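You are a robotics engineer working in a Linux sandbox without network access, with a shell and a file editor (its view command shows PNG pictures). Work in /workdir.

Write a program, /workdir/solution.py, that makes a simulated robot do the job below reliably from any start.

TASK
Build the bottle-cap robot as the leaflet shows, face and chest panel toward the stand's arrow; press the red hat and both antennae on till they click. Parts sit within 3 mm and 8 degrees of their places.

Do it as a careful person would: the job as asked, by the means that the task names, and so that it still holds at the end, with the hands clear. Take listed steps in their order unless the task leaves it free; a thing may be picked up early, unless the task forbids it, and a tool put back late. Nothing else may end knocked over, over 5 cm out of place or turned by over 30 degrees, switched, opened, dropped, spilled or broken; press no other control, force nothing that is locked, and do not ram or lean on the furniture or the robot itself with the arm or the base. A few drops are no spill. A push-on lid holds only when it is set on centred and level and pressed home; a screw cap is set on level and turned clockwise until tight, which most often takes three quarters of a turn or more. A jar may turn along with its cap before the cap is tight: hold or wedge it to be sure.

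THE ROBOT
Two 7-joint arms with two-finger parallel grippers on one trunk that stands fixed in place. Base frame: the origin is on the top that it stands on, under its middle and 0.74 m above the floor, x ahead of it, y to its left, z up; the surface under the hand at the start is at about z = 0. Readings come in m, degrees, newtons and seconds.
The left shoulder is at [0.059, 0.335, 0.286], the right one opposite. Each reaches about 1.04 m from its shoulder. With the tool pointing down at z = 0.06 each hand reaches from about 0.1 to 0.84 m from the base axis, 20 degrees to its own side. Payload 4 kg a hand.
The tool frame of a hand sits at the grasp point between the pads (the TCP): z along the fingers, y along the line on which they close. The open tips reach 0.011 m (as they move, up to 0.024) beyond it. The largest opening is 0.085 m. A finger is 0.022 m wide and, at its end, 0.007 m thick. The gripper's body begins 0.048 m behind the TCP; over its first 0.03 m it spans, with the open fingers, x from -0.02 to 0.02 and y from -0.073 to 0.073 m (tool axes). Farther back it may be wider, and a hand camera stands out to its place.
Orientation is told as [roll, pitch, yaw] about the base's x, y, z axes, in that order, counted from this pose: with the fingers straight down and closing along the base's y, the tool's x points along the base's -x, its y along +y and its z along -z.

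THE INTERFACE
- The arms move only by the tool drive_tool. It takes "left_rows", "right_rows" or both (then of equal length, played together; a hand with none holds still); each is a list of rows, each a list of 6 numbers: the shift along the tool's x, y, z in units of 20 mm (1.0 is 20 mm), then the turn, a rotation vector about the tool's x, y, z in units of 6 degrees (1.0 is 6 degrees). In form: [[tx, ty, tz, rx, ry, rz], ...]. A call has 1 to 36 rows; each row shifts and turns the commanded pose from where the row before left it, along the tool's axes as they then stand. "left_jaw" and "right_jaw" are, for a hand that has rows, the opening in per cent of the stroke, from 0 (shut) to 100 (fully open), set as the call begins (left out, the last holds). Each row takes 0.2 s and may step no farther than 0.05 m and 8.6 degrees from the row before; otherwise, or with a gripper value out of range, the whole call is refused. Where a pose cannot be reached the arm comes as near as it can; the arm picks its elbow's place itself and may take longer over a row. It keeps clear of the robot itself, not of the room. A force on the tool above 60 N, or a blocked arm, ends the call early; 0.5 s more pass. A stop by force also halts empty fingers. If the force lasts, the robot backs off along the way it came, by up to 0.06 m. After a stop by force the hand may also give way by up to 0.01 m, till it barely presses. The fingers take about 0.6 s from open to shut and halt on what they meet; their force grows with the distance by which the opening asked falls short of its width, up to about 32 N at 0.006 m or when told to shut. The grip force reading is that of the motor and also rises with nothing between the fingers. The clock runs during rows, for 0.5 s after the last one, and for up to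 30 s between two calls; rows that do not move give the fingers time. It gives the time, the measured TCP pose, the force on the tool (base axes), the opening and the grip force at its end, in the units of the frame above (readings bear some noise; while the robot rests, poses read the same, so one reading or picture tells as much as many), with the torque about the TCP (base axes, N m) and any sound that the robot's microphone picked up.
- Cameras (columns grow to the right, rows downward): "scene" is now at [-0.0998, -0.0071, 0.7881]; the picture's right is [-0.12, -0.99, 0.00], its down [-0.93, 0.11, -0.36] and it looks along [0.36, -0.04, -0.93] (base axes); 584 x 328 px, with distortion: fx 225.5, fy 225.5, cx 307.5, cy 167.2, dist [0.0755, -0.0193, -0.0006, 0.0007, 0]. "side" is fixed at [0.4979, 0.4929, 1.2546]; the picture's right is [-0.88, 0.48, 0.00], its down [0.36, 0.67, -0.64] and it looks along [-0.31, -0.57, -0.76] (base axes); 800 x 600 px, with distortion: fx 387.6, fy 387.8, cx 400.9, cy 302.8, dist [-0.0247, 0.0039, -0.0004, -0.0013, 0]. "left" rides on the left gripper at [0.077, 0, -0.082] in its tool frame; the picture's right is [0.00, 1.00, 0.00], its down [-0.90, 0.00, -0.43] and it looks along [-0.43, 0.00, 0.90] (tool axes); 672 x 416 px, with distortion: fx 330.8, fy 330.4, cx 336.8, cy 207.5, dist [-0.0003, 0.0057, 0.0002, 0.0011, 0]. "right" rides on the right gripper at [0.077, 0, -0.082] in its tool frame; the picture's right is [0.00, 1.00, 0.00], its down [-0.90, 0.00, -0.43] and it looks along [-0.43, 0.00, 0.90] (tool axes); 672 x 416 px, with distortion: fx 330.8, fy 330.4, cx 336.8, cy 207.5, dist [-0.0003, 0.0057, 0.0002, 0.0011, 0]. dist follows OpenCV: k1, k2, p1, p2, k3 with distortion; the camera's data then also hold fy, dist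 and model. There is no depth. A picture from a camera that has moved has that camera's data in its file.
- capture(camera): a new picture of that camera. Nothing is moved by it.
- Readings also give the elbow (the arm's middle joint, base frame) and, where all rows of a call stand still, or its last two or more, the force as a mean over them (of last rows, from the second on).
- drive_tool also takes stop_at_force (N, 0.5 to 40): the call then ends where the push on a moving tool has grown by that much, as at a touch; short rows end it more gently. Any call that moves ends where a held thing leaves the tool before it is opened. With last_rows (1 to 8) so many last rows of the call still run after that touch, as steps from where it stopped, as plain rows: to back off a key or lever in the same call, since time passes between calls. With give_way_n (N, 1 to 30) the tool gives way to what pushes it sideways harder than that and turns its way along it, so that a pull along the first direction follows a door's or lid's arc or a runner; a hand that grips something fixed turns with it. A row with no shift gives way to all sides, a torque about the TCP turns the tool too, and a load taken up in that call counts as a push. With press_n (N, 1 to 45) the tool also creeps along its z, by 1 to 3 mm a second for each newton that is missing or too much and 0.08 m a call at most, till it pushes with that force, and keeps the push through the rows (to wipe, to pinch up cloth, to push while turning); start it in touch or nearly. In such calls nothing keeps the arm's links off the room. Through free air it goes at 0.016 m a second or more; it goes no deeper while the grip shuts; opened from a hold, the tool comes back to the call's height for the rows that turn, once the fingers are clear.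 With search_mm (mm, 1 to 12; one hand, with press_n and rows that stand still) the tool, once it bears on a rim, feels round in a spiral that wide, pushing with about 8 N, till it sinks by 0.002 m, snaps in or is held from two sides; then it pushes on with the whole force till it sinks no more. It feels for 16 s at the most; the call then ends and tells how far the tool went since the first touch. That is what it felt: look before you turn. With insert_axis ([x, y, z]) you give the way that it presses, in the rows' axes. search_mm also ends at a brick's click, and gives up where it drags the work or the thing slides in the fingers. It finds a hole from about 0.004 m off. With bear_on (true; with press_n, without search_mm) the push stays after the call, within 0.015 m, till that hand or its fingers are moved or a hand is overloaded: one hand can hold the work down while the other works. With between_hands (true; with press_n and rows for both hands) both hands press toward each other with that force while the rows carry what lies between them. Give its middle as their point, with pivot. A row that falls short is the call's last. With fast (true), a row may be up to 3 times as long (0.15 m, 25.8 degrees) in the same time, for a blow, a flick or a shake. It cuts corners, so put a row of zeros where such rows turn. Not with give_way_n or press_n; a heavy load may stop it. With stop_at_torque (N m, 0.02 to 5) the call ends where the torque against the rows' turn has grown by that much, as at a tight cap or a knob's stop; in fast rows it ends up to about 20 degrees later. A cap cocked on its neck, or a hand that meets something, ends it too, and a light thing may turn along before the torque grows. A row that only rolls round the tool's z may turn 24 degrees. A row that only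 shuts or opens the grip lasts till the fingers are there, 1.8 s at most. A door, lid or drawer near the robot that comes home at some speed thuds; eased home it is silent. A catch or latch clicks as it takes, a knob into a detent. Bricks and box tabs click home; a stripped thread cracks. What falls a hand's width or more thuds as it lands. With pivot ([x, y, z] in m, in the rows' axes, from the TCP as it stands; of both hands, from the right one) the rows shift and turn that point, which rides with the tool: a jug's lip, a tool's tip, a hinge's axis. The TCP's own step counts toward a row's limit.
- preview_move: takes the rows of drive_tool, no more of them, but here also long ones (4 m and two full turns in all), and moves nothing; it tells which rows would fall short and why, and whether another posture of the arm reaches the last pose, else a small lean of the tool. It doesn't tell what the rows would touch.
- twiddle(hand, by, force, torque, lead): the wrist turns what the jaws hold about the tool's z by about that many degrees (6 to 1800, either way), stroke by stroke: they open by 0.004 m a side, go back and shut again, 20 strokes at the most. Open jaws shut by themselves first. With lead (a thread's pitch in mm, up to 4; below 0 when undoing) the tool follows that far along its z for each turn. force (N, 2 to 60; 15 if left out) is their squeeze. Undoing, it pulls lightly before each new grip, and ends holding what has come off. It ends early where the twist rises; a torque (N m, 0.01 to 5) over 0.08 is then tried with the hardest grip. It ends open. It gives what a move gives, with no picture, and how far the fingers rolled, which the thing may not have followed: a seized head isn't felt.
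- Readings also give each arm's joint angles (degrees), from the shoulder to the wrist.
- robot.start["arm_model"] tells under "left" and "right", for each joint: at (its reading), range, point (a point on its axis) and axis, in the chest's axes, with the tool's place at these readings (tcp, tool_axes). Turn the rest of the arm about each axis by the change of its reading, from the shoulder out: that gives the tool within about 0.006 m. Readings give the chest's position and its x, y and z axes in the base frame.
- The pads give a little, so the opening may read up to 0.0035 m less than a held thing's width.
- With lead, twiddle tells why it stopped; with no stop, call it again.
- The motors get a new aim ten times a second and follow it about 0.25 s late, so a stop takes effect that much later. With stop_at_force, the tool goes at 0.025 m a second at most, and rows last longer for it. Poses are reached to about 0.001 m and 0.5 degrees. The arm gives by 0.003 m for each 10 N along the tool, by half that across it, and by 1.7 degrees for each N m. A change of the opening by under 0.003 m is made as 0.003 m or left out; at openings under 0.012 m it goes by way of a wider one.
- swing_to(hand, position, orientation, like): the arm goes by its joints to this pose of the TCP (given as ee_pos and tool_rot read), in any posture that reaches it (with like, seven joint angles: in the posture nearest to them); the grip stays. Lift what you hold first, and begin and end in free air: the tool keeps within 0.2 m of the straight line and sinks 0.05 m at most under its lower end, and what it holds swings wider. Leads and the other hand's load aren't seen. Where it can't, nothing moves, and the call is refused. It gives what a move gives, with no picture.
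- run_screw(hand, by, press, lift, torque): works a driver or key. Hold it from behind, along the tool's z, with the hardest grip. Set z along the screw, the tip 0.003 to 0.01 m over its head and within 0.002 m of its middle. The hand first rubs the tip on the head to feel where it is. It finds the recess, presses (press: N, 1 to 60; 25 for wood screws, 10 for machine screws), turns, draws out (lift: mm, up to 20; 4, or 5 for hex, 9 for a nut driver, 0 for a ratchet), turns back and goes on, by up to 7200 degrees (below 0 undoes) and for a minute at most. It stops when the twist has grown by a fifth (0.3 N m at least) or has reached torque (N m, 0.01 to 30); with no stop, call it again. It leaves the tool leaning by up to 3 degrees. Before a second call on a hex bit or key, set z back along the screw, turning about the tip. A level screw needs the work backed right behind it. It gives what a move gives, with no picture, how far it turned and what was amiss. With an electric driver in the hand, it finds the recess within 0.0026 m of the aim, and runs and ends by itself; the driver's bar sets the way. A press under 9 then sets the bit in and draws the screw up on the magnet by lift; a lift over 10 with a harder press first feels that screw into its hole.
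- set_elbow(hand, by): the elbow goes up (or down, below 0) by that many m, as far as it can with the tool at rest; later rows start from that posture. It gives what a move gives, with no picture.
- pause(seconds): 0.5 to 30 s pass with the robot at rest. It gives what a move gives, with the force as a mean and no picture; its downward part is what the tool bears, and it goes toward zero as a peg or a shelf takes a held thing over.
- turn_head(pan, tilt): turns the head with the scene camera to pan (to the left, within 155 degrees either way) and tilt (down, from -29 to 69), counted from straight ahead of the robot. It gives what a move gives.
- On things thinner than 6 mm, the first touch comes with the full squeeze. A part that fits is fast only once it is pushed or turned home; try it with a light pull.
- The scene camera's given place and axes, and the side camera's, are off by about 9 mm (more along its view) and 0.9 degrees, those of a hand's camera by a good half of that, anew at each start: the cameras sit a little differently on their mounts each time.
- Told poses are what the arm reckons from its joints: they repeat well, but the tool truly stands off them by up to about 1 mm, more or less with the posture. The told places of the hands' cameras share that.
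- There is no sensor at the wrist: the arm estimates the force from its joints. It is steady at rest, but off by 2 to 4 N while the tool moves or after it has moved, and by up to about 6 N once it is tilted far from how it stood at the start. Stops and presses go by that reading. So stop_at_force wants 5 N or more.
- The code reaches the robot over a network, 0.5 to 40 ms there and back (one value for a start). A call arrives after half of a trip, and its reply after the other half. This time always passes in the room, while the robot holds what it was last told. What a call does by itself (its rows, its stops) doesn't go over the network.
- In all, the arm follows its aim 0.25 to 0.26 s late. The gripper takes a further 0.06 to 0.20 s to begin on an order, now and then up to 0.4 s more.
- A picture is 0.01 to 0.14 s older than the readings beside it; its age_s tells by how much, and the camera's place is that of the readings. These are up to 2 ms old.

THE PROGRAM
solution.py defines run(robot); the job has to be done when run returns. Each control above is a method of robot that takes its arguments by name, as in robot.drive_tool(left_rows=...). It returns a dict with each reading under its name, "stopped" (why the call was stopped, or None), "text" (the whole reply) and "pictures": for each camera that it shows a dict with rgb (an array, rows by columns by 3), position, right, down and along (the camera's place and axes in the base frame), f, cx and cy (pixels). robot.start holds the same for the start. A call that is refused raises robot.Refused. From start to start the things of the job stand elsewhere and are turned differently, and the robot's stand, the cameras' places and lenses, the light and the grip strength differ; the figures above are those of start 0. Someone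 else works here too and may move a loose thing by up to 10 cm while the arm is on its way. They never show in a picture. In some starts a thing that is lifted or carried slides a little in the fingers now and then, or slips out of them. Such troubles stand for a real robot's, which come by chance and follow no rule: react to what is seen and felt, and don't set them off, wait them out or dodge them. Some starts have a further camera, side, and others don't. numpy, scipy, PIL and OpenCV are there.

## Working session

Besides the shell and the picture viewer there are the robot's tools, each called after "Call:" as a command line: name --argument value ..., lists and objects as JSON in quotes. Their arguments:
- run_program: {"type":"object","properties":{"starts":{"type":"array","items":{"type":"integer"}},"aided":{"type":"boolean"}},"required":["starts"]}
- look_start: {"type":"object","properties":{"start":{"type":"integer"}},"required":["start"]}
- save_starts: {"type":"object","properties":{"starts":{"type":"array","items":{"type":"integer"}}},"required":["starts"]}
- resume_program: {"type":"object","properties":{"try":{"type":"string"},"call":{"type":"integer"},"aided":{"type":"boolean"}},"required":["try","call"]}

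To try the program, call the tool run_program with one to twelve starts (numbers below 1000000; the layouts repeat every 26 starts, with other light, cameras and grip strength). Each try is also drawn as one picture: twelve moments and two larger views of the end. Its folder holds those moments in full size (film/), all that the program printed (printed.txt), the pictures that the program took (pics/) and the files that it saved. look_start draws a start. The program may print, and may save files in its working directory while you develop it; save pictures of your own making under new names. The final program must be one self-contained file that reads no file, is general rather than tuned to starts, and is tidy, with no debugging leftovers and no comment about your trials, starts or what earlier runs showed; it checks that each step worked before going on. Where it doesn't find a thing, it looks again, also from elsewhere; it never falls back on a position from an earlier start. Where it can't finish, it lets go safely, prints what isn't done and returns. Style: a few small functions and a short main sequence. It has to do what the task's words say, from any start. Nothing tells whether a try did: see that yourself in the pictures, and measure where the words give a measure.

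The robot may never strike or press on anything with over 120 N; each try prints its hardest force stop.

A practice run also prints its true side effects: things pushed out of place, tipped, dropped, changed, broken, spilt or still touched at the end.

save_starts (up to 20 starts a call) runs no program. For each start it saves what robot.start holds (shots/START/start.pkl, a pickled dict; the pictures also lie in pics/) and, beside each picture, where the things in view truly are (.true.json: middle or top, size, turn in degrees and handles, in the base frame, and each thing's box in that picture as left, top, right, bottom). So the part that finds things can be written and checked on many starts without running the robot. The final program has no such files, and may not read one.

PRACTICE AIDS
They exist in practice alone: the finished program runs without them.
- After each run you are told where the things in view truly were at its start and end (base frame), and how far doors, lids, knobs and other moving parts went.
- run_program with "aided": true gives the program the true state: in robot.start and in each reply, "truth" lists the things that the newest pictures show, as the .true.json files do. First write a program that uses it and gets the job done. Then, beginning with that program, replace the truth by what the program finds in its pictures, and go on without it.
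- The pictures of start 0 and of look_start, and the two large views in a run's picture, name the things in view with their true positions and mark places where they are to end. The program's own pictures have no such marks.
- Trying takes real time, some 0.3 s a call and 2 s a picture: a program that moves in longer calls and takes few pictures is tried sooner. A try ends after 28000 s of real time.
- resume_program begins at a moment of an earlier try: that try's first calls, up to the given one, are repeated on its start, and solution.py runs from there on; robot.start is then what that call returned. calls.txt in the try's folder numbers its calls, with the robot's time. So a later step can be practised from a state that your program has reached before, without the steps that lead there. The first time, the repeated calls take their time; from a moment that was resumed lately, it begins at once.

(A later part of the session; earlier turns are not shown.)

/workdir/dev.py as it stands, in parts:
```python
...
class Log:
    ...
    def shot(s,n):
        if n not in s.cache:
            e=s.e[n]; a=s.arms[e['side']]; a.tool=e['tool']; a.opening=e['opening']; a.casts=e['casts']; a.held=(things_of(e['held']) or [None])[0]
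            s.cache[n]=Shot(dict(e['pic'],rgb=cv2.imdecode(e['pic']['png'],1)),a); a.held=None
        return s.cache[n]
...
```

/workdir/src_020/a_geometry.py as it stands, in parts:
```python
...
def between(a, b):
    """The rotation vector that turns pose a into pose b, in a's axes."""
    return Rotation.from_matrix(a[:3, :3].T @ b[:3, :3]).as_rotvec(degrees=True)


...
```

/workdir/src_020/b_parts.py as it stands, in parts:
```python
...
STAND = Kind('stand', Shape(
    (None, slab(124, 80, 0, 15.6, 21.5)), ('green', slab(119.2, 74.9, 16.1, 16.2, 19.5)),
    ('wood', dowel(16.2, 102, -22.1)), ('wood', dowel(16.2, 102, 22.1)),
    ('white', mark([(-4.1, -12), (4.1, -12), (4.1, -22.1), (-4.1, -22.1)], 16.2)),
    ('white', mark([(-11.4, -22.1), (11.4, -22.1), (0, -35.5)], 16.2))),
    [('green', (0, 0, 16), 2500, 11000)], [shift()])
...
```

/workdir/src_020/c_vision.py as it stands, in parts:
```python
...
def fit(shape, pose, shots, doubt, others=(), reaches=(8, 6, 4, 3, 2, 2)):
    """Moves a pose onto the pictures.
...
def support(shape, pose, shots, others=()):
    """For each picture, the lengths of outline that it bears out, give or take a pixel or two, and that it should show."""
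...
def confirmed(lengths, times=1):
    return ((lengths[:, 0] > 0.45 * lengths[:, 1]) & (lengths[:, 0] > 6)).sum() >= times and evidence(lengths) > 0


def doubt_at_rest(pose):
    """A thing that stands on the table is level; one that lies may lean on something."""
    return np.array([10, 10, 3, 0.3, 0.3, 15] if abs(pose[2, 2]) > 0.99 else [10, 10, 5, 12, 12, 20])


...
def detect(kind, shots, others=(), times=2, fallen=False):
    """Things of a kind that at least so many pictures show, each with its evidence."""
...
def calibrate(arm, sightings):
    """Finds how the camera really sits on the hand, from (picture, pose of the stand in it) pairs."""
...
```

```bash
cd /workdir && cat lg.sh; cat vw.py; awk '/==== STEP 8/{f=1} f' runs/020_start32/log.txt | head -60 | cut -c1-220; head -40 runs/020_start32/log.txt | cut -c1-200
```

```text
#!/bin/bash
# lg.sh run from to : log lines of steps from..to
awk -v a=$2 -v b=${3:-$2} '/==== STEP/{s=$6} s>=a && s<=b' runs/$1/log.txt | cut -c1-${W:-150} | uniq
"""vw.py out run:n[:mode] ... ; mode h = zoom on held, f = full, sN = zoom on seat of step N"""
from dev import *
logs={}; ims=[]; SZ=int(os.environ.get('SZ',400))
for a in sys.argv[2:]:
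    r,n,*m=a.split(':'); n=int(n); m=m[0] if m else 'f'
    L=logs.get(r) or logs.setdefault(r,Log(r)); sh=L.shot(n); b=L.state(n); e=L.e[n]
    if m=='h':
        t=things_of(e['held'])[0]; im=zoom(sh,t.shape,e['tool']@t.pose,SZ,2.0)
    elif m[0]=='s':
        st=STEPS[int(m[1:])-1]; im=zoom(sh,st.kind.shape,b.seat(st),SZ,1.8)
    else:
        im=draw(sh,[(t.shape,t.pose) for t in b.loose+b.built]+[(t.shape,e['tool']@t.pose) for t in things_of(e['held'])] if m=='f' else [])[::-1,::-1].copy()
    cv2.putText(im,a,(4,14),0,.45,(0,0,255),1); ims.append(im)
sheet(ims,'v/%s.png'%sys.argv[1],int(os.environ.get('COLS',4 if ims[0].shape[0]==ims[0].shape[1] else 2)))
[321 539s #77] ==== STEP 8 arm
[321 539s #77] TAKE arm right cost 3.4 [ 245.9 -357.6   33.5] yaw -1.3 tilt 0.1 tilt 15/15 w 28.0 open 42.0
[332 554s #80] review [77, 78, 79] arm missing [] tray [ 287.7 -481.3    1.9] yaw -97.1
       arm [ 245.9 -357.6   33.5] yaw -1.3 tilt 0.1 sup 0.17/242
       arm [ 183.5 -527.7   21.3] yaw 175.3 tilt 89.9 sup 0.77/328
[332 554s #80] SNAG the arm is not where it was
[341 571s #83] review [80, 81, 82] None missing [] tray [ 289.  -481.7   -1. ] yaw -97.3
[341 571s #83] TAKE arm right cost 3.4 [ 249.1 -359.    32.8] yaw 7.6 tilt 0.1 tilt 15/15 w 28.0 open 42.0
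[351 588s #86] review [83, 84, 85] arm missing [] tray [ 286.6 -482.5    1.5] yaw -97.3
       arm [ 185.  -526.7   17.7] yaw 175.1 tilt 90.5 sup 0.14/173
       arm [ 249.1 -359.    32.8] yaw 7.6 tilt 0.1 sup 0.14/242
[351 588s #86] SNAG the arm is not where it was
[360 605s #89] review [86, 87, 88] None missing [] tray [ 289.  -481.5   -1.4] yaw -97.3
[360 605s #89] TAKE arm right cost 3.5 [ 249.  -358.9   33. ] yaw 5.9 tilt 0.1 tilt 15/15 w 28.0 open 42.0
[371 623s #92] review [89, 90, 91] arm missing [] tray [ 287.5 -482.     0.9] yaw -97.2
       arm [ 249.  -358.9   33. ] yaw 5.9 tilt 0.1 sup 0.22/243
       arm [ 184.2 -527.1   21.1] yaw 175.7 tilt 90.6 sup 0.78/244
[371 623s #92] SNAG the arm is not where it was
[380 640s #95] review [92, 93, 94] None missing [] tray [ 288.8 -481.8   -1.2] yaw -97.3
[380 640s #95] TAKE arm right cost 3.6 [ 249.  -359.1   32.9] yaw -1.8 tilt 0.1 tilt 15/15 w 28.0 open 42.0
[390 656s #98] review [95, 96, 97] arm missing [] tray [ 285.6 -482.8    1. ] yaw -97.4
       arm [ 184.9 -526.8   17.8] yaw 175.2 tilt 90.3 sup 0.00/0
       arm [ 249.  -359.1   32.9] yaw -1.8 tilt 0.1 sup 0.13/243
[390 656s #98] SNAG the arm is not where it was
[399 674s #101] review [98, 99, 100] None missing [] tray [ 288.9 -481.6   -1.4] yaw -97.3
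[399 674s #101] TAKE arm right cost 3.9 [ 249.  -358.8   32.8] yaw 2.6 tilt 0.1 tilt 15/15 w 28.0 open 42.0
[410 694s #104] review [101, 102, 103] arm missing [] tray [ 287.8 -481.3    0.9] yaw -97.2
       arm [ 249.  -358.8   32.8] yaw 2.6 tilt 0.1 sup 0.23/237
       arm [ 184.3 -526.    20.9] yaw 174.7 tilt 90.4 sup 0.83/170
[410 694s #104] SNAG the arm is not where it was
[419 712s #107] review [104, 105, 106] None missing [] tray [ 289.  -481.5   -0.9] yaw -97.3
[419 712s #107] TAKE arm right cost 3.9 [ 248.9 -359.2   33.4] yaw -6.0 tilt 0.1 tilt 30/30 w 28.0 open 42.0
[429 728s #110] review [107, 108, 109] arm missing [] tray [ 284.8 -482.3   -0.3] yaw -97.4
       arm [ 185.  -526.6   18. ] yaw 175.2 tilt 90.4 sup 0.00/0
       arm [ 248.9 -359.2   33.4] yaw -6.0 tilt 0.1 sup 0.13/265
[429 728s #110] SNAG the arm is not where it was
[438 745s #113] review [110, 111, 112] None missing [] tray [ 288.9 -481.8   -1.5] yaw -97.4
[438 745s #113] TAKE arm left cost 4.6 [ 249.  -358.8   32.5] yaw 6.0 tilt 0.1 tilt 15/15 w 28.0 open 42.0
[451 773s #116] review [113, 114, 115] arm missing [] tray [ 286.2 -480.2    0.9] yaw -97.0
       arm [ 249.  -358.8   32.5] yaw 6.0 tilt 0.1 sup 0.15/239
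       arm [ 182.  -525.3   22.1] yaw 174.7 tilt 89.0 sup 0.76/306
[451 773s #116] SNAG the arm is not where it was
[462 801s #119] review [116, 117, 118] None missing [] tray [ 289.1 -481.7   -1. ] yaw -97.3
[462 801s #119] TAKE arm left cost 4.6 [ 249.1 -358.8   32.9] yaw 7.1 tilt 0.1 tilt 15/15 w 28.0 open 42.0
[475 829s #122] review [119, 120, 121] arm missing [] tray [ 286.2 -479.8    0.9] yaw -96.6
       arm [ 184.9 -526.6   17.6] yaw 175.1 tilt 90.3 sup 0.39/133
       arm [ 249.1 -358.8   32.9] yaw 7.1 tilt 0.1 sup 0.14/238
[475 829s #122] SNAG the arm is not where it was
[477 839s #122] END cpu 107 pictures 122
[48 82s #13] calibrated right 5 [ 81.29  -2.45 -83.27] stand [ 284.3 -182.9   -0. ] yaw 165.1 tilt 0.1
[66 123s #18] calibrated left 5 [ 73.42  -3.66 -89.31] stand [ 283.4 -183.4   -0. ] yaw 165.9 tilt 0.1
[66 123s #18] review [0, 1, 2, 3, 4, 5, 6, 7, 8, 9, 10, 11, 12, 13, 14, 15, 16, 17] None missing [] tray [ 286.2 -481.1   -1.1] yaw -96.2
       body [ 339.2 -427.3   66.4] yaw -98.0 tilt 0.3 sup 0.51/1650
       head [ 323.7 -570.8   22.4] yaw -97.2 tilt 0.1 sup 0.73/367
       arm [ 242.7 -361.1   34.3] yaw 4.1 tilt 0.1 sup 0.75/505
       arm [ 184.4 -525.4   17.3] yaw 176.0 tilt 88.4 sup 0.75/128
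       wide cap [329.1  -6.1  11.7] yaw -4.8 tilt 0.0 sup 0.77/709
       wide cap [332.   73.4  12.1] yaw -3.5 tilt 0.1 sup 0.71/456
       blue leg piece [231.9  -4.6  14.9] yaw 4.3 tilt 0.2 sup 0.70/587
       blue leg piece [238.5 136.2  15.3] yaw 134.3 tilt 100.2 sup 0.64/137
       orange leg piece [233.9  62.6  18.1] yaw -4.9 tilt 0.1 sup 0.63/365
       orange leg piece [236.7 201.8  16.2] yaw 3.5 tilt 0.0 sup 0.81/111
       neck cap [334.  163.3   9.9] yaw 5.3 tilt 0.0 sup 0.67/160
       hat [ 263.3 -493.5   13.9] yaw -0.5 tilt 0.0 sup 0.71/96
       antenna [ 191.5 -577.5    9.1] yaw -136.9 tilt 83.6 sup 0.79/62
       antenna [ 191.6 -468.3   10.6] yaw -71.0 tilt 92.5 sup 0.53/190
[66 123s #18] tray [ 286.2 -481.1   -1.1] yaw -96.2 tilt 0.0
[66 123s #18] ==== STEP 1 wide cap
[66 123s #18] TAKE wide cap left cost 3.1 [332.   73.4  12.1] yaw -3.5 tilt 0.1 tilt 0/0 w 38.0 open 52.0
[76 145s #21] review [18, 19, 20] wide cap missing [] tray [ 286.2 -481.1   -1.1] yaw -96.2
       wide cap [328.4  -4.7  12.7] yaw -10.2 tilt 0.1 sup 0.83/194
       wide cap [330.9  75.3  12.6] yaw -5.9 tilt 0.1 sup 0.65/335
[78 151s #21]   push short 0.6 [ 0.2  0.5 -0.3] z 32.1 load 0.7 open 52.5
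[80 154s #21] taken, opening 37.4
[90 168s #24] locate [21, 22, 23] ['stand']
       stand [ 283.8 -184.4    1.5] yaw 166.0 tilt 0.1 0.81/306 0.83/310 0.76/197
[90 168s #24] held moved [-0.4  0.1 -0.1] [0. 0. 0.] 0.78/89
[93 172s #24]   push short 0.3 [-0.2 -0.1 -0.2] z 123.9 load 0.3 open 37.4
[94 175s #24]   push short 0.9 [ 0.  -0.8  0.3] z 62.4 load 0.9 open 37.4
[101 183s #26] locate [24, 25] ['stand']
       stand [ 284.  -184.1    1.1] yaw 165.8 tilt 0.1 0.80/300 0.84/304
[101 183s #26] in place True [24, 25] [-0.4  0.9  0.5] [-0.5  0.1 -3.5] 0.52/66 0.63/66
[101 183s #26] ==== STEP 2 wide cap
[101 183s #26] TAKE wide cap left cost 3.3 [328.4  -4.7  12.7] yaw -10.2 tilt 0.1 tilt 0/0 w 38.0 open 52.0
[111 195s #29] review [26, 27, 28] wide cap missing [] tray [ 286.2 -481.1   -1.1] yaw -96.2
       wide cap [328.8  -5.7  12.7] yaw -3.8 tilt 0.2 sup 0.68/334
[113 198s #29]   push short 0.4 [ 0.2 -0.3 -0.1] z 32.4 load -0.1 open 51.1
[115 201s #29] taken, opening 38.1
[124 211s #32] locate [29, 30, 31] ['stand']
```

```bash
cd /workdir && awk '/==== STEP 7/{f=1} /==== STEP 8/{f=0} f' runs/020_start26/log.txt | cut -c1-220; cat runs/020_start26/printed.txt | head
```

```text
[283 451s #66] ==== STEP 7 body
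[283 451s #66] TAKE body right cost 1.7 [ 332.5 -236.1   67.6] yaw -88.9 tilt 0.4 tilt 15/15 w 42.0 open 56.0
[304 492s #72] review [66, 67, 68, 69, 70, 71] body missing [] tray [ 284.  -298.9    0.5] yaw -89.0
       body [ 331.4 -236.2   67. ] yaw -89.2 tilt 0.3 sup 0.61/2153
[306 500s #72]   push short 1.1 [ 0.1  0.5 -0.9] z 69.1 load -0.4 open 55.9
[308 503s #72] taken, opening 42.1
[318 515s #74] SNAG the right arm fell short
[328 524s #77] locate [74, 75, 76] []
       stand [306.5  38.3   0.8] yaw 0.2 tilt 0.1 0.04/87 0.06/113 0.05/8
[338 546s #80] SNAG the stand is not where it was
[347 557s #83] locate [80, 81, 82] ['stand']
       stand [322.2  24.2   1.5] yaw 5.2 tilt 0.9 0.84/84 0.82/114 0.22/7
[347 557s #83] held moved [-1.3  0.  14.4] [ 0.1 -3.5 -0.1] 0.58/543
[352 564s #83]   push short 5.0 [-0.2  1.3  4.8] z 181.8 load 8.2 open 42.1
[362 574s #86] locate [83, 84, 85] []
       stand [322.2  24.2   1.5] yaw 5.2 tilt 0.9 0.15/87 0.11/106 0.00/0
[372 596s #89] SNAG the stand is not where it was
[381 607s #92] locate [89, 90, 91] ['stand']
       stand [338.7  22.5   0.9] yaw 3.6 tilt 0.9 0.84/83 0.82/109 0.00/0
[381 607s #92] held moved [-1.6  0.1  5.3] [ 0.1 -7.4  0.1] 0.59/505
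[384 613s #92]   push short 0.5 [0.2 0.1 0.4] z 179.0 load -1.8 open 42.1
[385 614s #92]   push short 1.7 [0.2 0.5 1.6] z 164.2 load 0.9 open 42.1
[392 621s #94] locate [92, 93] []
       stand [338.7  22.5   0.9] yaw 3.6 tilt 0.9 0.10/196 0.52/196
[392 621s #94] in place True [92, 93] [-1.7  1.2 -0. ] [-0.8  0.1 -0.2] 0.71/438 0.53/515
```

```bash
cd /workdir && python3 vw.py a 020_start32:77 020_start32:78 020_start32:79 020_start32:80 020_start32:81 020_start32:82 && python3 vw.py b 020_start26:72 020_start26:73 020_start26:74 020_start26:76 020_start26:82 020_start26:85
```

```text
(no output)
```

View /workdir/v/a.png

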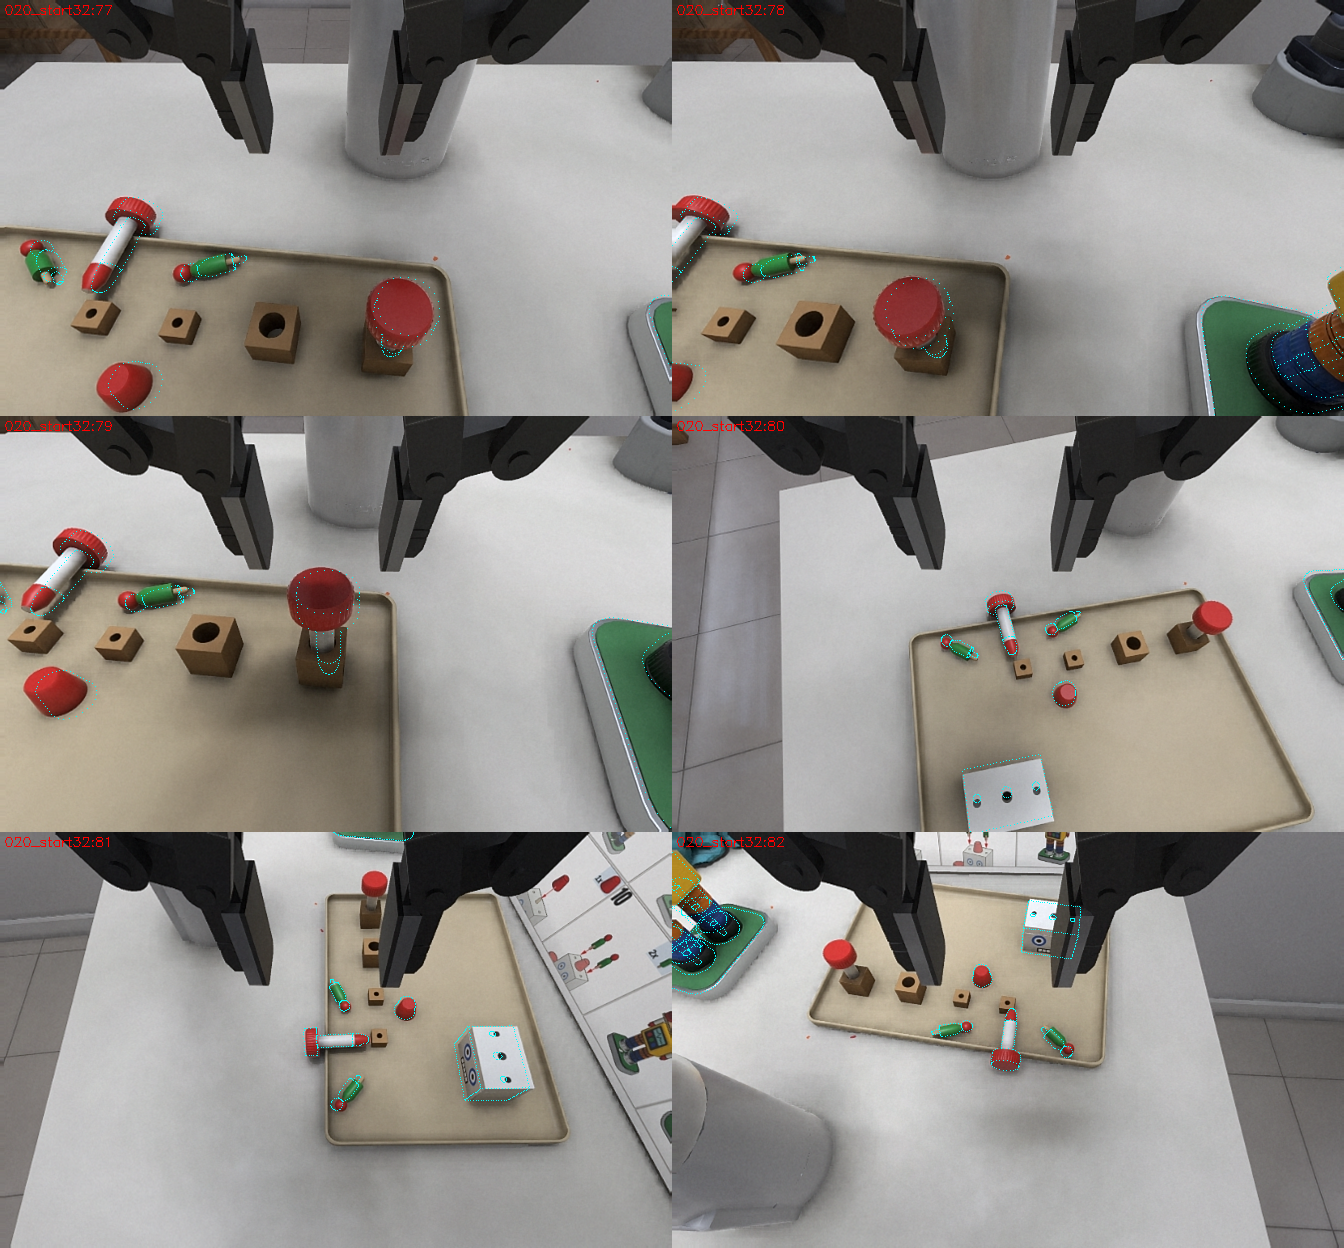

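View /workdir/v/b.png

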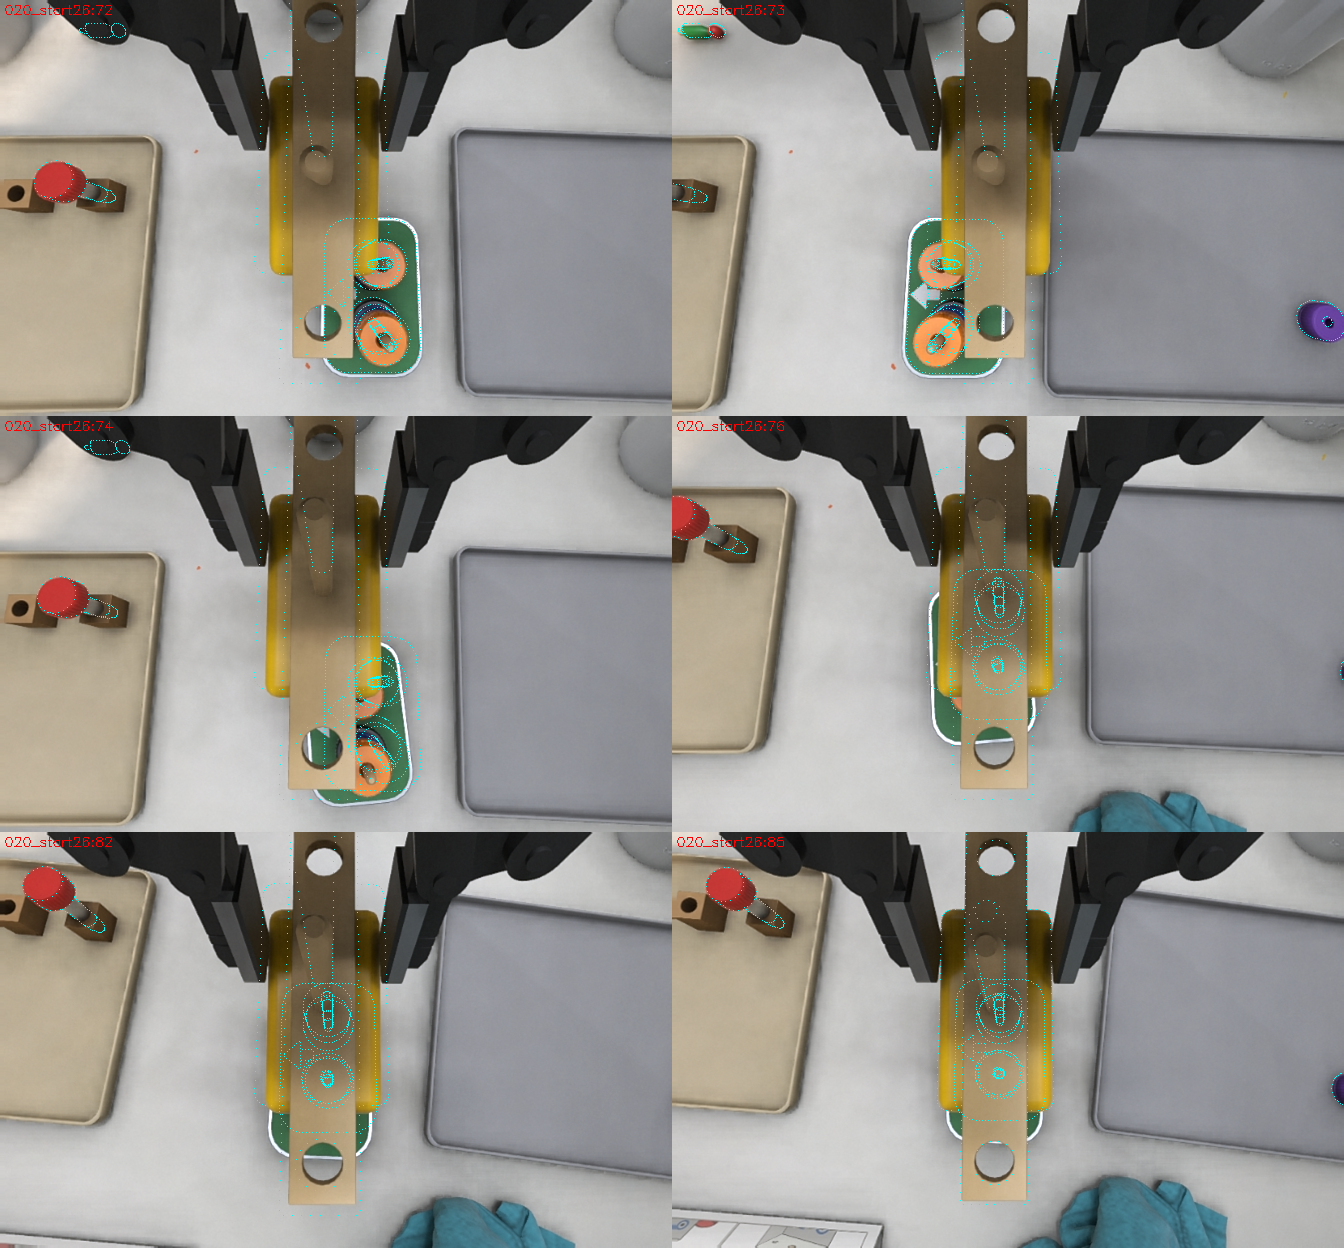

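```bash
cd /workdir && cat dev.py; grep -h calibrated runs/020_*/log.txt runs/016_*/log.txt | cut -c1-140; python3 vw.py a 020_start32:8 020_start32:9 020_start32:10 020_start32:11 020_start32:12 020_start32:13
```

```text
"""offline helpers"""
import sys,glob,pickle,time,json,os,types
import numpy as np,cv2
np.set_printoptions(suppress=True,precision=2,linewidth=200)
def source(): return ''.join(open(f).read() for f in sorted(glob.glob('/workdir/src/[a-y]_*.py')))
S=types.ModuleType('S'); sys.modules['S']=S
open('/tmp/S.py','w').write(source()); exec(compile(source(),'/tmp/S.py','exec'),S.__dict__)
globals().update({k:v for k,v in S.__dict__.items() if not k.startswith('__')})
class Fake:
    def __init__(s,start): s.start=start
def draw(shot,things,scale=1,colour=(255,255,0)):
    im=cv2.resize(np.clip(shot.rgb*190,0,255).astype(np.uint8),None,fx=scale,fy=scale,interpolation=cv2.INTER_CUBIC)[...,::-1].copy()
    for shape,T in things:
        i,rim=shape.outline(apply(inv(T),shot.camera[:3,3]))
        for u,v in (shot.pixels(apply(T,shape.points[i]))+.5)*scale-.5:
            if abs(u)<1e4 and abs(v)<1e4: cv2.circle(im,(int(round(u)),int(round(v))),1 if scale>2.5 else 0,colour,-1)
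    return im
def zoom(shot,shape,T,size=450,pad=1.25):
    c=shot.pixels(apply(T,shape.corners)); ww=max(np.ptp(c,axis=0).max()*pad,40); c=(c.max(0)+c.min(0))/2; sc=size/ww
    return cv2.getRectSubPix(draw(shot,[(shape,T)],sc),(size,size),tuple(map(float,np.round(c*sc))))[::-1,::-1].copy()
def sheet(ims,out,cols=3):
    ims=list(ims)
    while len(ims)%cols: ims.append(ims[0]*0)
    cv2.imwrite(out,np.vstack([np.hstack(ims[k:k+cols]) for k in range(0,len(ims),cols)]))
def tilt(T): return np.degrees(np.arccos(np.clip(T[2,2],-1,1)))
def brief(T,mid=(0,0,0)):
    v=T[:3,0] if T[2,2]>.9 else T[:3,2]
    return '%s yaw %.1f tilt %.1f'%(apply(T,mid).round(1),np.degrees(np.arctan2(v[1],v[0])),tilt(T))
KINDS=[STAND,TRAY,WIDE_CAP,BLUE_LEG,ORANGE_LEG,NECK,BODY,HEAD,HAT,ARM,ANTENNA]
TRUE={'robot stand':STAND,'wide bottle cap':WIDE_CAP,'blue leg piece':BLUE_LEG,'orange leg piece':ORANGE_LEG,'bottle cap':NECK,'robot body':BODY,'robot head':HEAD,'toothpaste cap':HAT,'robot arm':ARM,'antenna':ANTENNA}
BYNAME={k.name:k for k in KINDS}
def things_of(l): return [Thing(BYNAME[n],p) for n,p in l]
class Log:
    def __init__(s,name):
        s.dir=sorted(glob.glob('/workdir/runs/%s*'%name))[-1]; d=pickle.load(open(s.dir+'/log.pkl','rb')); s.d=d; s.e=d['shots']; s.trace=d['trace']
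        s.no=int(s.dir.split('start')[-1]); s.start=pickle.load(open('/workdir/shots/%d/start.pkl'%(s.no%26),'rb'))
        s.bench=Bench(Fake(s.start)); s.arms={a.side:a for a in s.bench.arms}
        for e in s.e: s.arms[e['side']].mount=e['mount']
        s.cache={}
        if 'mounts' in d:
            for k,m in d['mounts'].items(): s.arms[k].mount=m
            if d['scenery']: s.bench.scenery=around_tray(d['scenery'][0])
        else:
            for k,r in (('right',range(8,13)),('left',range(13,18))): calibrate(s.arms[k],[(s.shot(n),detect(STAND,[s.shot(n)],times=1)[0][1].pose) for n in r])
    def shot(s,n):
        if n not in s.cache:
            e=s.e[n]; a=s.arms[e['side']]; a.tool=e['tool']; a.opening=e['opening']; a.casts=e['casts']; a.held=(things_of(e['held']) or [None])[0]
            s.cache[n]=Shot(dict(e['pic'],rgb=cv2.imdecode(e['pic']['png'],1)),a); a.held=None
        return s.cache[n]
    def state(s,n): s.bench.loose=things_of(s.e[n]['loose']); s.bench.built=things_of(s.e[n]['built']); return s.bench
[48 82s #13] calibrated right 5 [ 75.86  -0.53 -82.12] stand [ 296.5 -189.1    0. ] yaw 1.8 tilt 0.1
[66 123s #18] calibrated left 5 [ 76.54  -0.27 -85.83] stand [ 296.7 -189.6   -0. ] yaw 2.3 tilt 0.2
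[48 80s #13] calibrated right 5 [ 81.82  -3.53 -86.92] stand [ 282.6 -187.8   -0. ] yaw -91.5 tilt 0.3
[66 120s #18] calibrated left 5 [ 70.48  -1.21 -78.26] stand [ 281.5 -187.8    0. ] yaw -90.8 tilt 0.1
[51 87s #13] calibrated right 5 [ 77.83  -2.82 -76.11] stand [307.5  36.7   0. ] yaw 0.3 tilt 0.1
[69 127s #18] calibrated left 5 [ 77.18   3.47 -90.58] stand [307.   37.5  -0. ] yaw 0.7 tilt 0.1
[48 82s #13] calibrated right 5 [ 79.32   1.64 -81.75] stand [ 336.6 -159.9   -0. ] yaw -168.2 tilt 0.2
[66 122s #18] calibrated left 5 [ 73.02  -1.66 -79.58] stand [ 336.3 -160.9    0. ] yaw -168.1 tilt 0.2
[48 83s #13] calibrated right 5 [ 73.79   1.09 -76.6 ] stand [ 346.7 -178.9    0. ] yaw 165.1 tilt 0.1
[65 122s #18] calibrated left 5 [ 71.88   1.65 -76.83] stand [ 346.5 -178.8    0. ] yaw 165.1 tilt 0.1
[48 81s #13] calibrated right 5 [ 77.48   1.12 -89.57] stand [ 268. -199.   -0.] yaw 34.0 tilt 0.1
[66 121s #18] calibrated left 5 [ 69.69  -0.51 -80.02] stand [ 269.5 -198.6    0. ] yaw 34.8 tilt 0.1
[49 82s #13] calibrated right 5 [ 70.74   1.79 -83.85] stand [ 270.1 -184.    -0. ] yaw 163.8 tilt 0.1
[67 122s #18] calibrated left 5 [ 84.01   2.95 -84.92] stand [ 271.2 -183.4   -0. ] yaw 164.0 tilt 0.1
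[52 86s #13] calibrated right 5 [ 82.74  -2.15 -80.28] stand [324.4  40.3   0. ] yaw 159.9 tilt 0.1
[68 125s #18] calibrated left 5 [ 75.29   1.72 -89.05] stand [324.2  40.7  -0. ] yaw 160.6 tilt 0.2
[48 82s #13] calibrated right 5 [ 81.29  -2.45 -83.27] stand [ 284.3 -182.9   -0. ] yaw 165.1 tilt 0.1
[66 123s #18] calibrated left 5 [ 73.42  -3.66 -89.31] stand [ 283.4 -183.4   -0. ] yaw 165.9 tilt 0.1
[52 85s #13] calibrated right 5 [ 86.01  -2.33 -88.74] stand [283.4  25.6  -0. ] yaw 23.5 tilt 0.1
[68 124s #18] calibrated left 5 [ 71.55   0.99 -77.23] stand [282.7  25.7   0. ] yaw 22.8 tilt 0.1
[51 86s #13] calibrated right 5 [ 74.72   2.66 -82.18] stand [228.4   2.2   0. ] yaw 136.6 tilt 0.2
[69 126s #18] calibrated left 5 [ 73.51  -0.1  -86.33] stand [228.8   2.5  -0. ] yaw 136.8 tilt 0.1
[48 83s #13] calibrated right 5 [ 75.92   0.9  -82.51] stand [ 393.1 -165.9    0. ] yaw -27.5 tilt 0.1
[65 122s #18] calibrated left 5 [ 81.96  -3.69 -85.4 ] stand [ 393.2 -165.5   -0. ] yaw -27.7 tilt 0.2
[50 85s #13] calibrated right 5 [ 76.53   2.84 -84.47] stand [232.7  10.   -0. ] yaw -59.2 tilt 0.1
[68 125s #18] calibrated left 5 [ 81.05  -1.14 -82.48] stand [233.3   9.9   0. ] yaw -59.3 tilt 0.1
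[46 79s #13] calibrated right 5 [ 83.44   1.5  -85.01] stand [ 317.4 -212.6   -0. ] yaw 114.6 tilt 0.2
[64 120s #18] calibrated left 5 [ 78.91   2.72 -74.33] stand [ 317.6 -212.9    0. ] yaw 114.5 tilt 0.2
[47 78s #13] calibrated right 5 [ 74.13  -2.53 -77.57] stand [ 297.1 -185.2    0. ] yaw 76.3 tilt 0.1
[64 117s #18] calibrated left 5 [ 77.24  -0.9  -89.09] stand [ 297.4 -185.5   -0. ] yaw 75.9 tilt 0.2
[47 80s #13] calibrated right 5 [ 76.02  -0.67 -82.12] stand [ 296.3 -189.    -0. ] yaw 1.9 tilt 0.1
[64 120s #18] calibrated left 5 [ 76.59  -0.1  -85.8 ] stand [ 296.7 -189.6   -0. ] yaw 2.3 tilt 0.1
[47 80s #13] calibrated right 5 [ 79.44  -4.34 -78.73] stand [ 361.9 -172.5    0. ] yaw 33.8 tilt 0.1
[64 120s #18] calibrated left 5 [ 73.9    2.17 -79.35] stand [ 361.9 -172.3    0. ] yaw 33.3 tilt 0.1
[47 80s #13] calibrated right 5 [ 71.11   1.93 -84.56] stand [ 345.4 -184.9   -0. ] yaw 128.4 tilt 0.1
[64 119s #18] calibrated left 5 [ 80.58  -1.97 -76.62] stand [ 345.5 -185.1    0. ] yaw 128.9 tilt 0.1
[48 80s #13] calibrated right 5 [ 76.74   2.67 -86.97] stand [ 344.5 -184.1   -0. ] yaw -74.9 tilt 0.1
[68 122s #18] calibrated left 5 [ 78.28   1.01 -85.66] stand [ 344.8 -184.3   -0. ] yaw -75.7 tilt 0.1
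[47 78s #13] calibrated right 5 [ 78.05   0.31 -85.19] stand [ 262.8 -214.1   -0. ] yaw 34.8 tilt 0.0
[64 118s #18] calibrated left 5 [ 80.71  -2.56 -93.72] stand [ 261.9 -215.1   -0. ] yaw 35.0 tilt 0.2
[47 78s #13] calibrated right 5 [ 81.98  -3.4  -86.91] stand [ 282.6 -188.    -0. ] yaw -91.5 tilt 0.3
[64 117s #18] calibrated left 5 [ 70.41  -1.19 -78.43] stand [ 281.5 -187.8    0. ] yaw -90.7 tilt 0.1
[52 86s #13] calibrated right 5 [ 76.4    5.09 -79.98] stand [305.3  39.    0. ] yaw -157.4 tilt 0.3
[69 126s #18] calibrated left 5 [ 71.98   0.98 -84.02] stand [304.7  38.4  -0. ] yaw -157.1 tilt 0.1
[48 81s #13] calibrated right 5 [ 74.58  -1.07 -87.81] stand [ 308.8 -187.2   -0. ] yaw -50.7 tilt 0.1
[65 121s #18] calibrated left 5 [ 77.44  -1.11 -91.42] stand [ 309.5 -186.6   -0. ] yaw -50.3 tilt 0.1
[47 80s #13] calibrated right 5 [ 75.8    0.99 -82.6 ] stand [ 393.2 -165.8   -0. ] yaw -27.6 tilt 0.1
[64 120s #18] calibrated left 5 [ 81.86  -3.61 -85.51] stand [ 393.2 -165.5   -0. ] yaw -27.7 tilt 0.2
```

View /workdir/v/a.png

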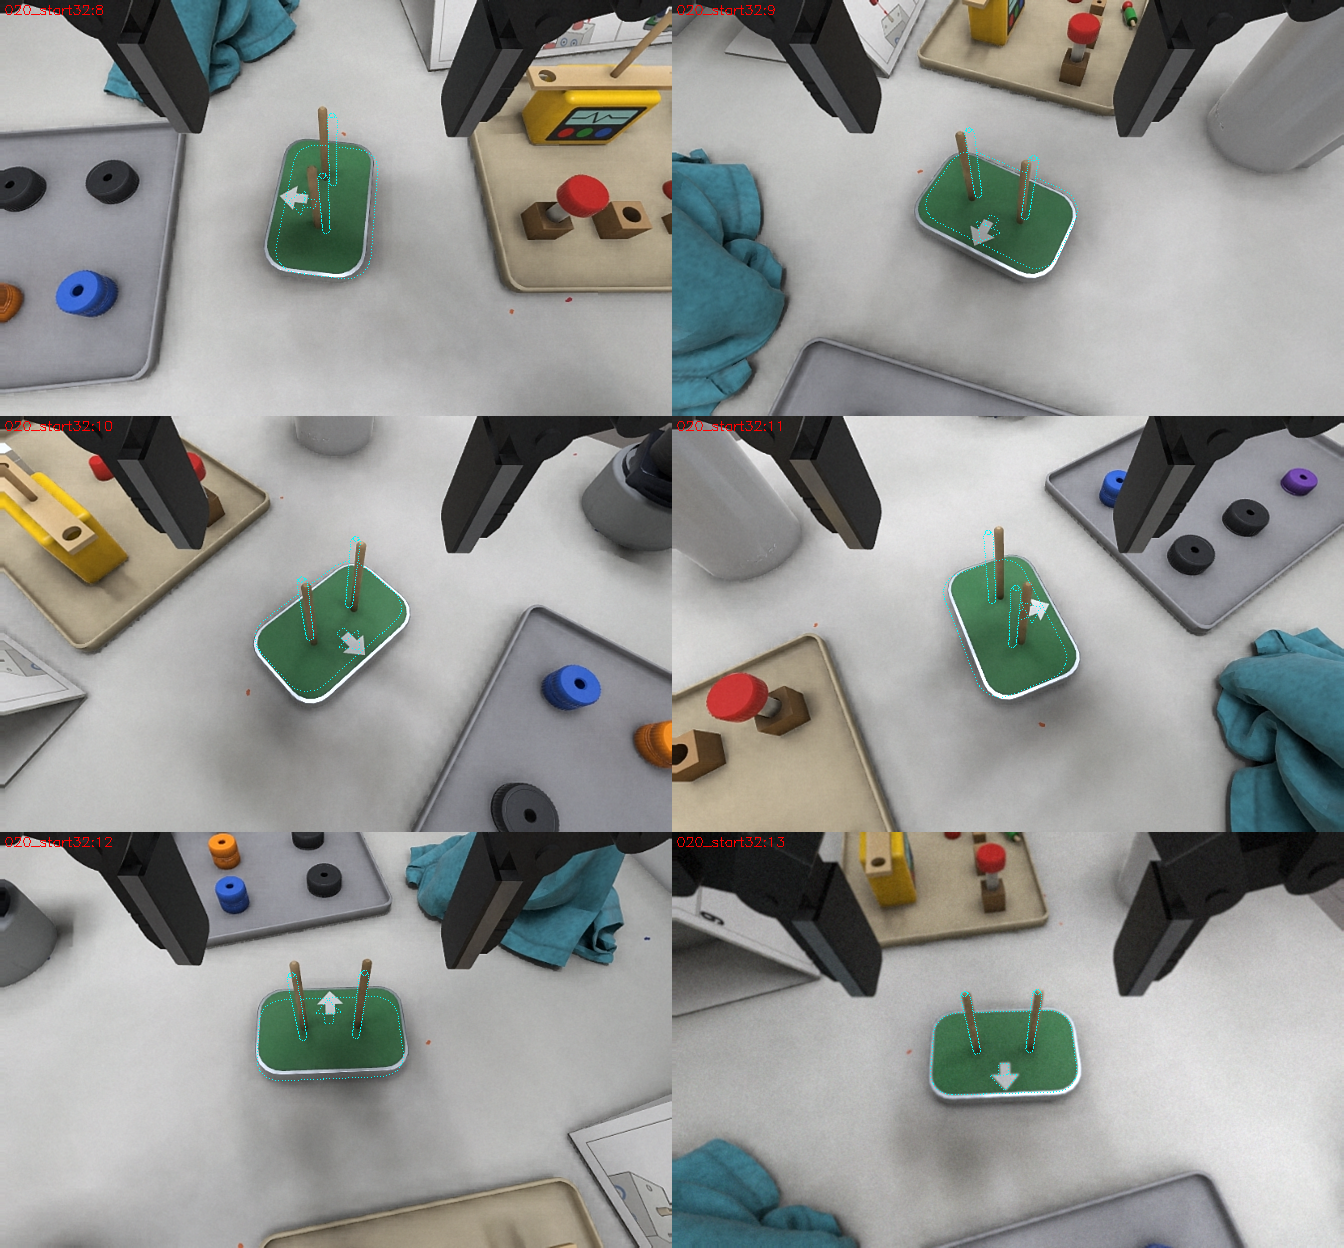

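```bash
cd /workdir && cat > t39.py <<'E'
"""calibration with and without the survey pictures"""
from dev import *
import multiprocessing as mp
def job(name):
    try: L=Log(name)
    except Exception as e: return name+' -'
    out=name; first=next(n for n,e in enumerate(L.e) if e['loose'])
    res={}
    for side in ('right','left'):
        a=L.arms[side]; ns=[n for n in range(first) if L.e[n]['side']==side]; close=ns[-5:]; far=ns[:-5]
        told=L.e[ns[0]]['mount']; a.mount=told
        si=[(L.shot(n),f[0][1].pose) for n in close for f in [detect(STAND,[L.shot(n)],times=1)] if f]
        T1=calibrate(a,si); m1=a.mount
        more=[(L.shot(n),p) for n in far for p in [fit(STAND.shape,T1,[L.shot(n)],doubt_at_rest(T1))] if confirmed(support(STAND.shape,p,[L.shot(n)]))]
        a.mount=told; T2=calibrate(a,more+si); m2=a.mount
        res[side]=(T1,T2,m1,m2,len(more),told)
    yaw=lambda T:np.degrees(np.arctan2(T[1,0],T[0,0]))
    r,l=res['right'],res['left']
    for k in (0,1): out+=' | dyaw %5.2f dxy %.2f'%(yaw(r[k])-yaw(l[k]),norm((r[k]-l[k])[:2,3]))
    out+=' | yaw %.1f %.1f n %d %d'%(yaw(r[1]),yaw(l[1]),r[4],l[4])
    for x in (r,l): out+=' | %s %s'%((inv(x[2])@x[3])[:3,3].round(1),between(x[2],x[3]).round(2))
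    return out
if __name__=='__main__':
    with mp.Pool(2) as p:
        for r in p.imap(job,[os.path.basename(d) for a in sys.argv[1:] for d in sorted(glob.glob('runs/%s*'%a))]): print(r,flush=True)
E
OMP_NUM_THREADS=1 python3 t39.py 020 016
```

```text
020_start18 | dyaw -0.51 dxy 0.60 | dyaw  0.70 dxy 0.86 | yaw 1.9 1.2 n 4 1 | [-0.1  0.3  0.1] [ 0.06  0.03 -0.06] | [ 2.5 -0.5  0.3] [-0.11 -0.57  1.02]
020_start23 | dyaw -0.77 dxy 1.05 | dyaw -0.15 dxy 1.56 | yaw -90.8 -90.6 n 4 1 | [-1.6 -0.9  0.2] [-0.32  0.31 -0.68] | [-0.4  0.2 -0.2] [ 0.05  0.11 -0.12]
020_start26 | dyaw -0.40 dxy 0.94 | dyaw  0.78 dxy 1.03 | yaw 0.7 -0.1 n 4 3 | [-0.8 -0.4  0.6] [-0.17  0.32 -0.38] | [2.2 0.6 1. ] [ 0.23 -0.71  0.59]
020_start27 -
020_start28 | dyaw -0.01 dxy 0.30 | dyaw -0.55 dxy 0.64 | yaw 165.2 165.7 n 4 1 | [-0.1 -0.4 -0.5] [-0.11 -0.05 -0.1 ] | [-1.3  0.2 -0.1] [ 0.04  0.3  -0.57]
020_start29 | dyaw -0.78 dxy 1.55 | dyaw -0.81 dxy 1.34 | yaw 34.9 35.8 n 3 1 | [-1.8  0.3  0.2] [ 0.1   0.38 -0.82] | [-1.8  0.2 -0.1] [ 0.04  0.43 -0.84]
020_start30 -
020_start31 | dyaw -0.69 dxy 0.41 | dyaw  0.82 dxy 1.52 | yaw 161.1 160.2 n 4 3 | [-2.5 -0.7  1. ] [-0.28  0.69 -1.02] | [ 1.  -0.3  0.8] [-0.1  -0.34  0.28]
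020_start32 | dyaw -0.70 dxy 1.08 | dyaw -0.11 dxy 2.02 | yaw 166.7 166.8 n 4 1 | [-3.3 -0.5  0.3] [-0.25  0.75 -1.4 ] | [-1.5 -0.7  0.6] [-0.15  0.27 -0.91]
020_start40 -
020_start41 | dyaw -0.24 dxy 0.50 | dyaw -1.11 dxy 0.69 | yaw 135.9 137.1 n 3 3 | [ 1.   0.7 -0.1] [ 0.22 -0.28  0.57] | [-0.2  0.5  0.3] [ 0.17  0.01 -0.25]
020_start8 | dyaw  0.16 dxy 0.39 | dyaw  1.55 dxy 0.74 | yaw -27.5 -29.1 n 4 1 | [ 0.2 -0.4  0.1] [-0.18 -0.18 -0.05] | [ 3.2 -0.6  0.3] [-0.13 -0.66  1.28]
016_start11 | dyaw  0.15 dxy 0.59 | dyaw  0.50 dxy 0.56 | yaw -59.7 -60.2 n 3 3 | [ 1.  -0.1 -0. ] [-0.07 -0.31  0.46] | [ 1.8 -0.4  0.1] [-0.2  -0.36  0.81]
016_start12 | dyaw  0.07 dxy 0.42 | dyaw  0.85 dxy 1.05 | yaw 114.3 113.5 n 4 1 | [ 0.6 -1.2  0.6] [-0.45 -0.21  0.22] | [2.2 0.1 0. ] [ 0.01 -0.45  0.97]
016_start17 | dyaw  0.48 dxy 0.40 | dyaw  0.45 dxy 0.79 | yaw 76.5 76.1 n 4 1 | [-0.3  0.1 -0.1] [ 0.02  0.11 -0.13] | [-0.2 -0.5  0.4] [-0.11 -0.   -0.2 ]
016_start18 | dyaw -0.36 dxy 0.70 | dyaw  1.17 dxy 0.94 | yaw 1.9 0.8 n 4 1 | [-0.2  0.5  0.2] [ 0.12  0.04 -0.03] | [ 3.2 -0.5  0.3] [-0.11 -0.72  1.33]
016_start19 | dyaw  0.57 dxy 0.16 | dyaw  0.38 dxy 0.56 | yaw 33.9 33.5 n 4 1 | [ 0.1 -1.2  0. ] [-0.47 -0.03 -0.05] | [-0.4 -0.1  0.1] [-0.02  0.09 -0.21]
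016_start20 | dyaw -0.56 dxy 0.19 | dyaw  0.79 dxy 0.86 | yaw 128.5 127.7 n 4 1 | [-0.3  1.2 -0.1] [ 0.52  0.03 -0.07] | [ 2.6  0.2 -0.1] [ 0.05 -0.52  1.14]
016_start21 | dyaw  0.76 dxy 0.24 | dyaw  0.14 dxy 0.11 | yaw -75.9 -76.0 n 4 1 | [1.8 0.1 0.2] [ 0.03 -0.49  0.82] | [ 0.8 -1.   0.6] [-0.22 -0.25  0.24]
016_start22 | dyaw -0.17 dxy 1.33 | dyaw  0.55 dxy 1.44 | yaw 35.2 34.6 n 5 1 | [-0.8  0.2  0.2] [ 0.06  0.12 -0.34] | [ 0.7 -0.   0. ] [-0.   -0.15  0.32]
016_start23 | dyaw -0.77 dxy 1.12 | dyaw -0.14 dxy 1.63 | yaw -90.7 -90.6 n 4 1 | [-1.7 -0.9  0.2] [-0.32  0.32 -0.71] | [-0.4  0.2 -0.2] [ 0.04  0.11 -0.12]
016_start24 | dyaw -0.28 dxy 0.89 | dyaw  0.37 dxy 1.61 | yaw -156.8 -157.2 n 3 3 | [-0.8 -0.  -0.6] [-0.08 -0.09 -0.57] | [0.5 0.4 0.2] [ 0.19 -0.18  0.06]
016_start25 | dyaw -0.42 dxy 0.94 | dyaw  0.14 dxy 0.40 | yaw -50.3 -50.5 n 4 1 | [-1.1  0.7  0.4] [ 0.19  0.23 -0.36] | [ 0.7 -1.   0.6] [-0.2  -0.22  0.12]
016_start8 | dyaw  0.14 dxy 0.36 | dyaw  0.96 dxy 0.79 | yaw -27.6 -28.6 n 4 1 | [ 0.4 -0.4  0.1] [-0.2  -0.23  0.03] | [ 2.1 -0.7  0.4] [-0.15 -0.46  0.83]
```

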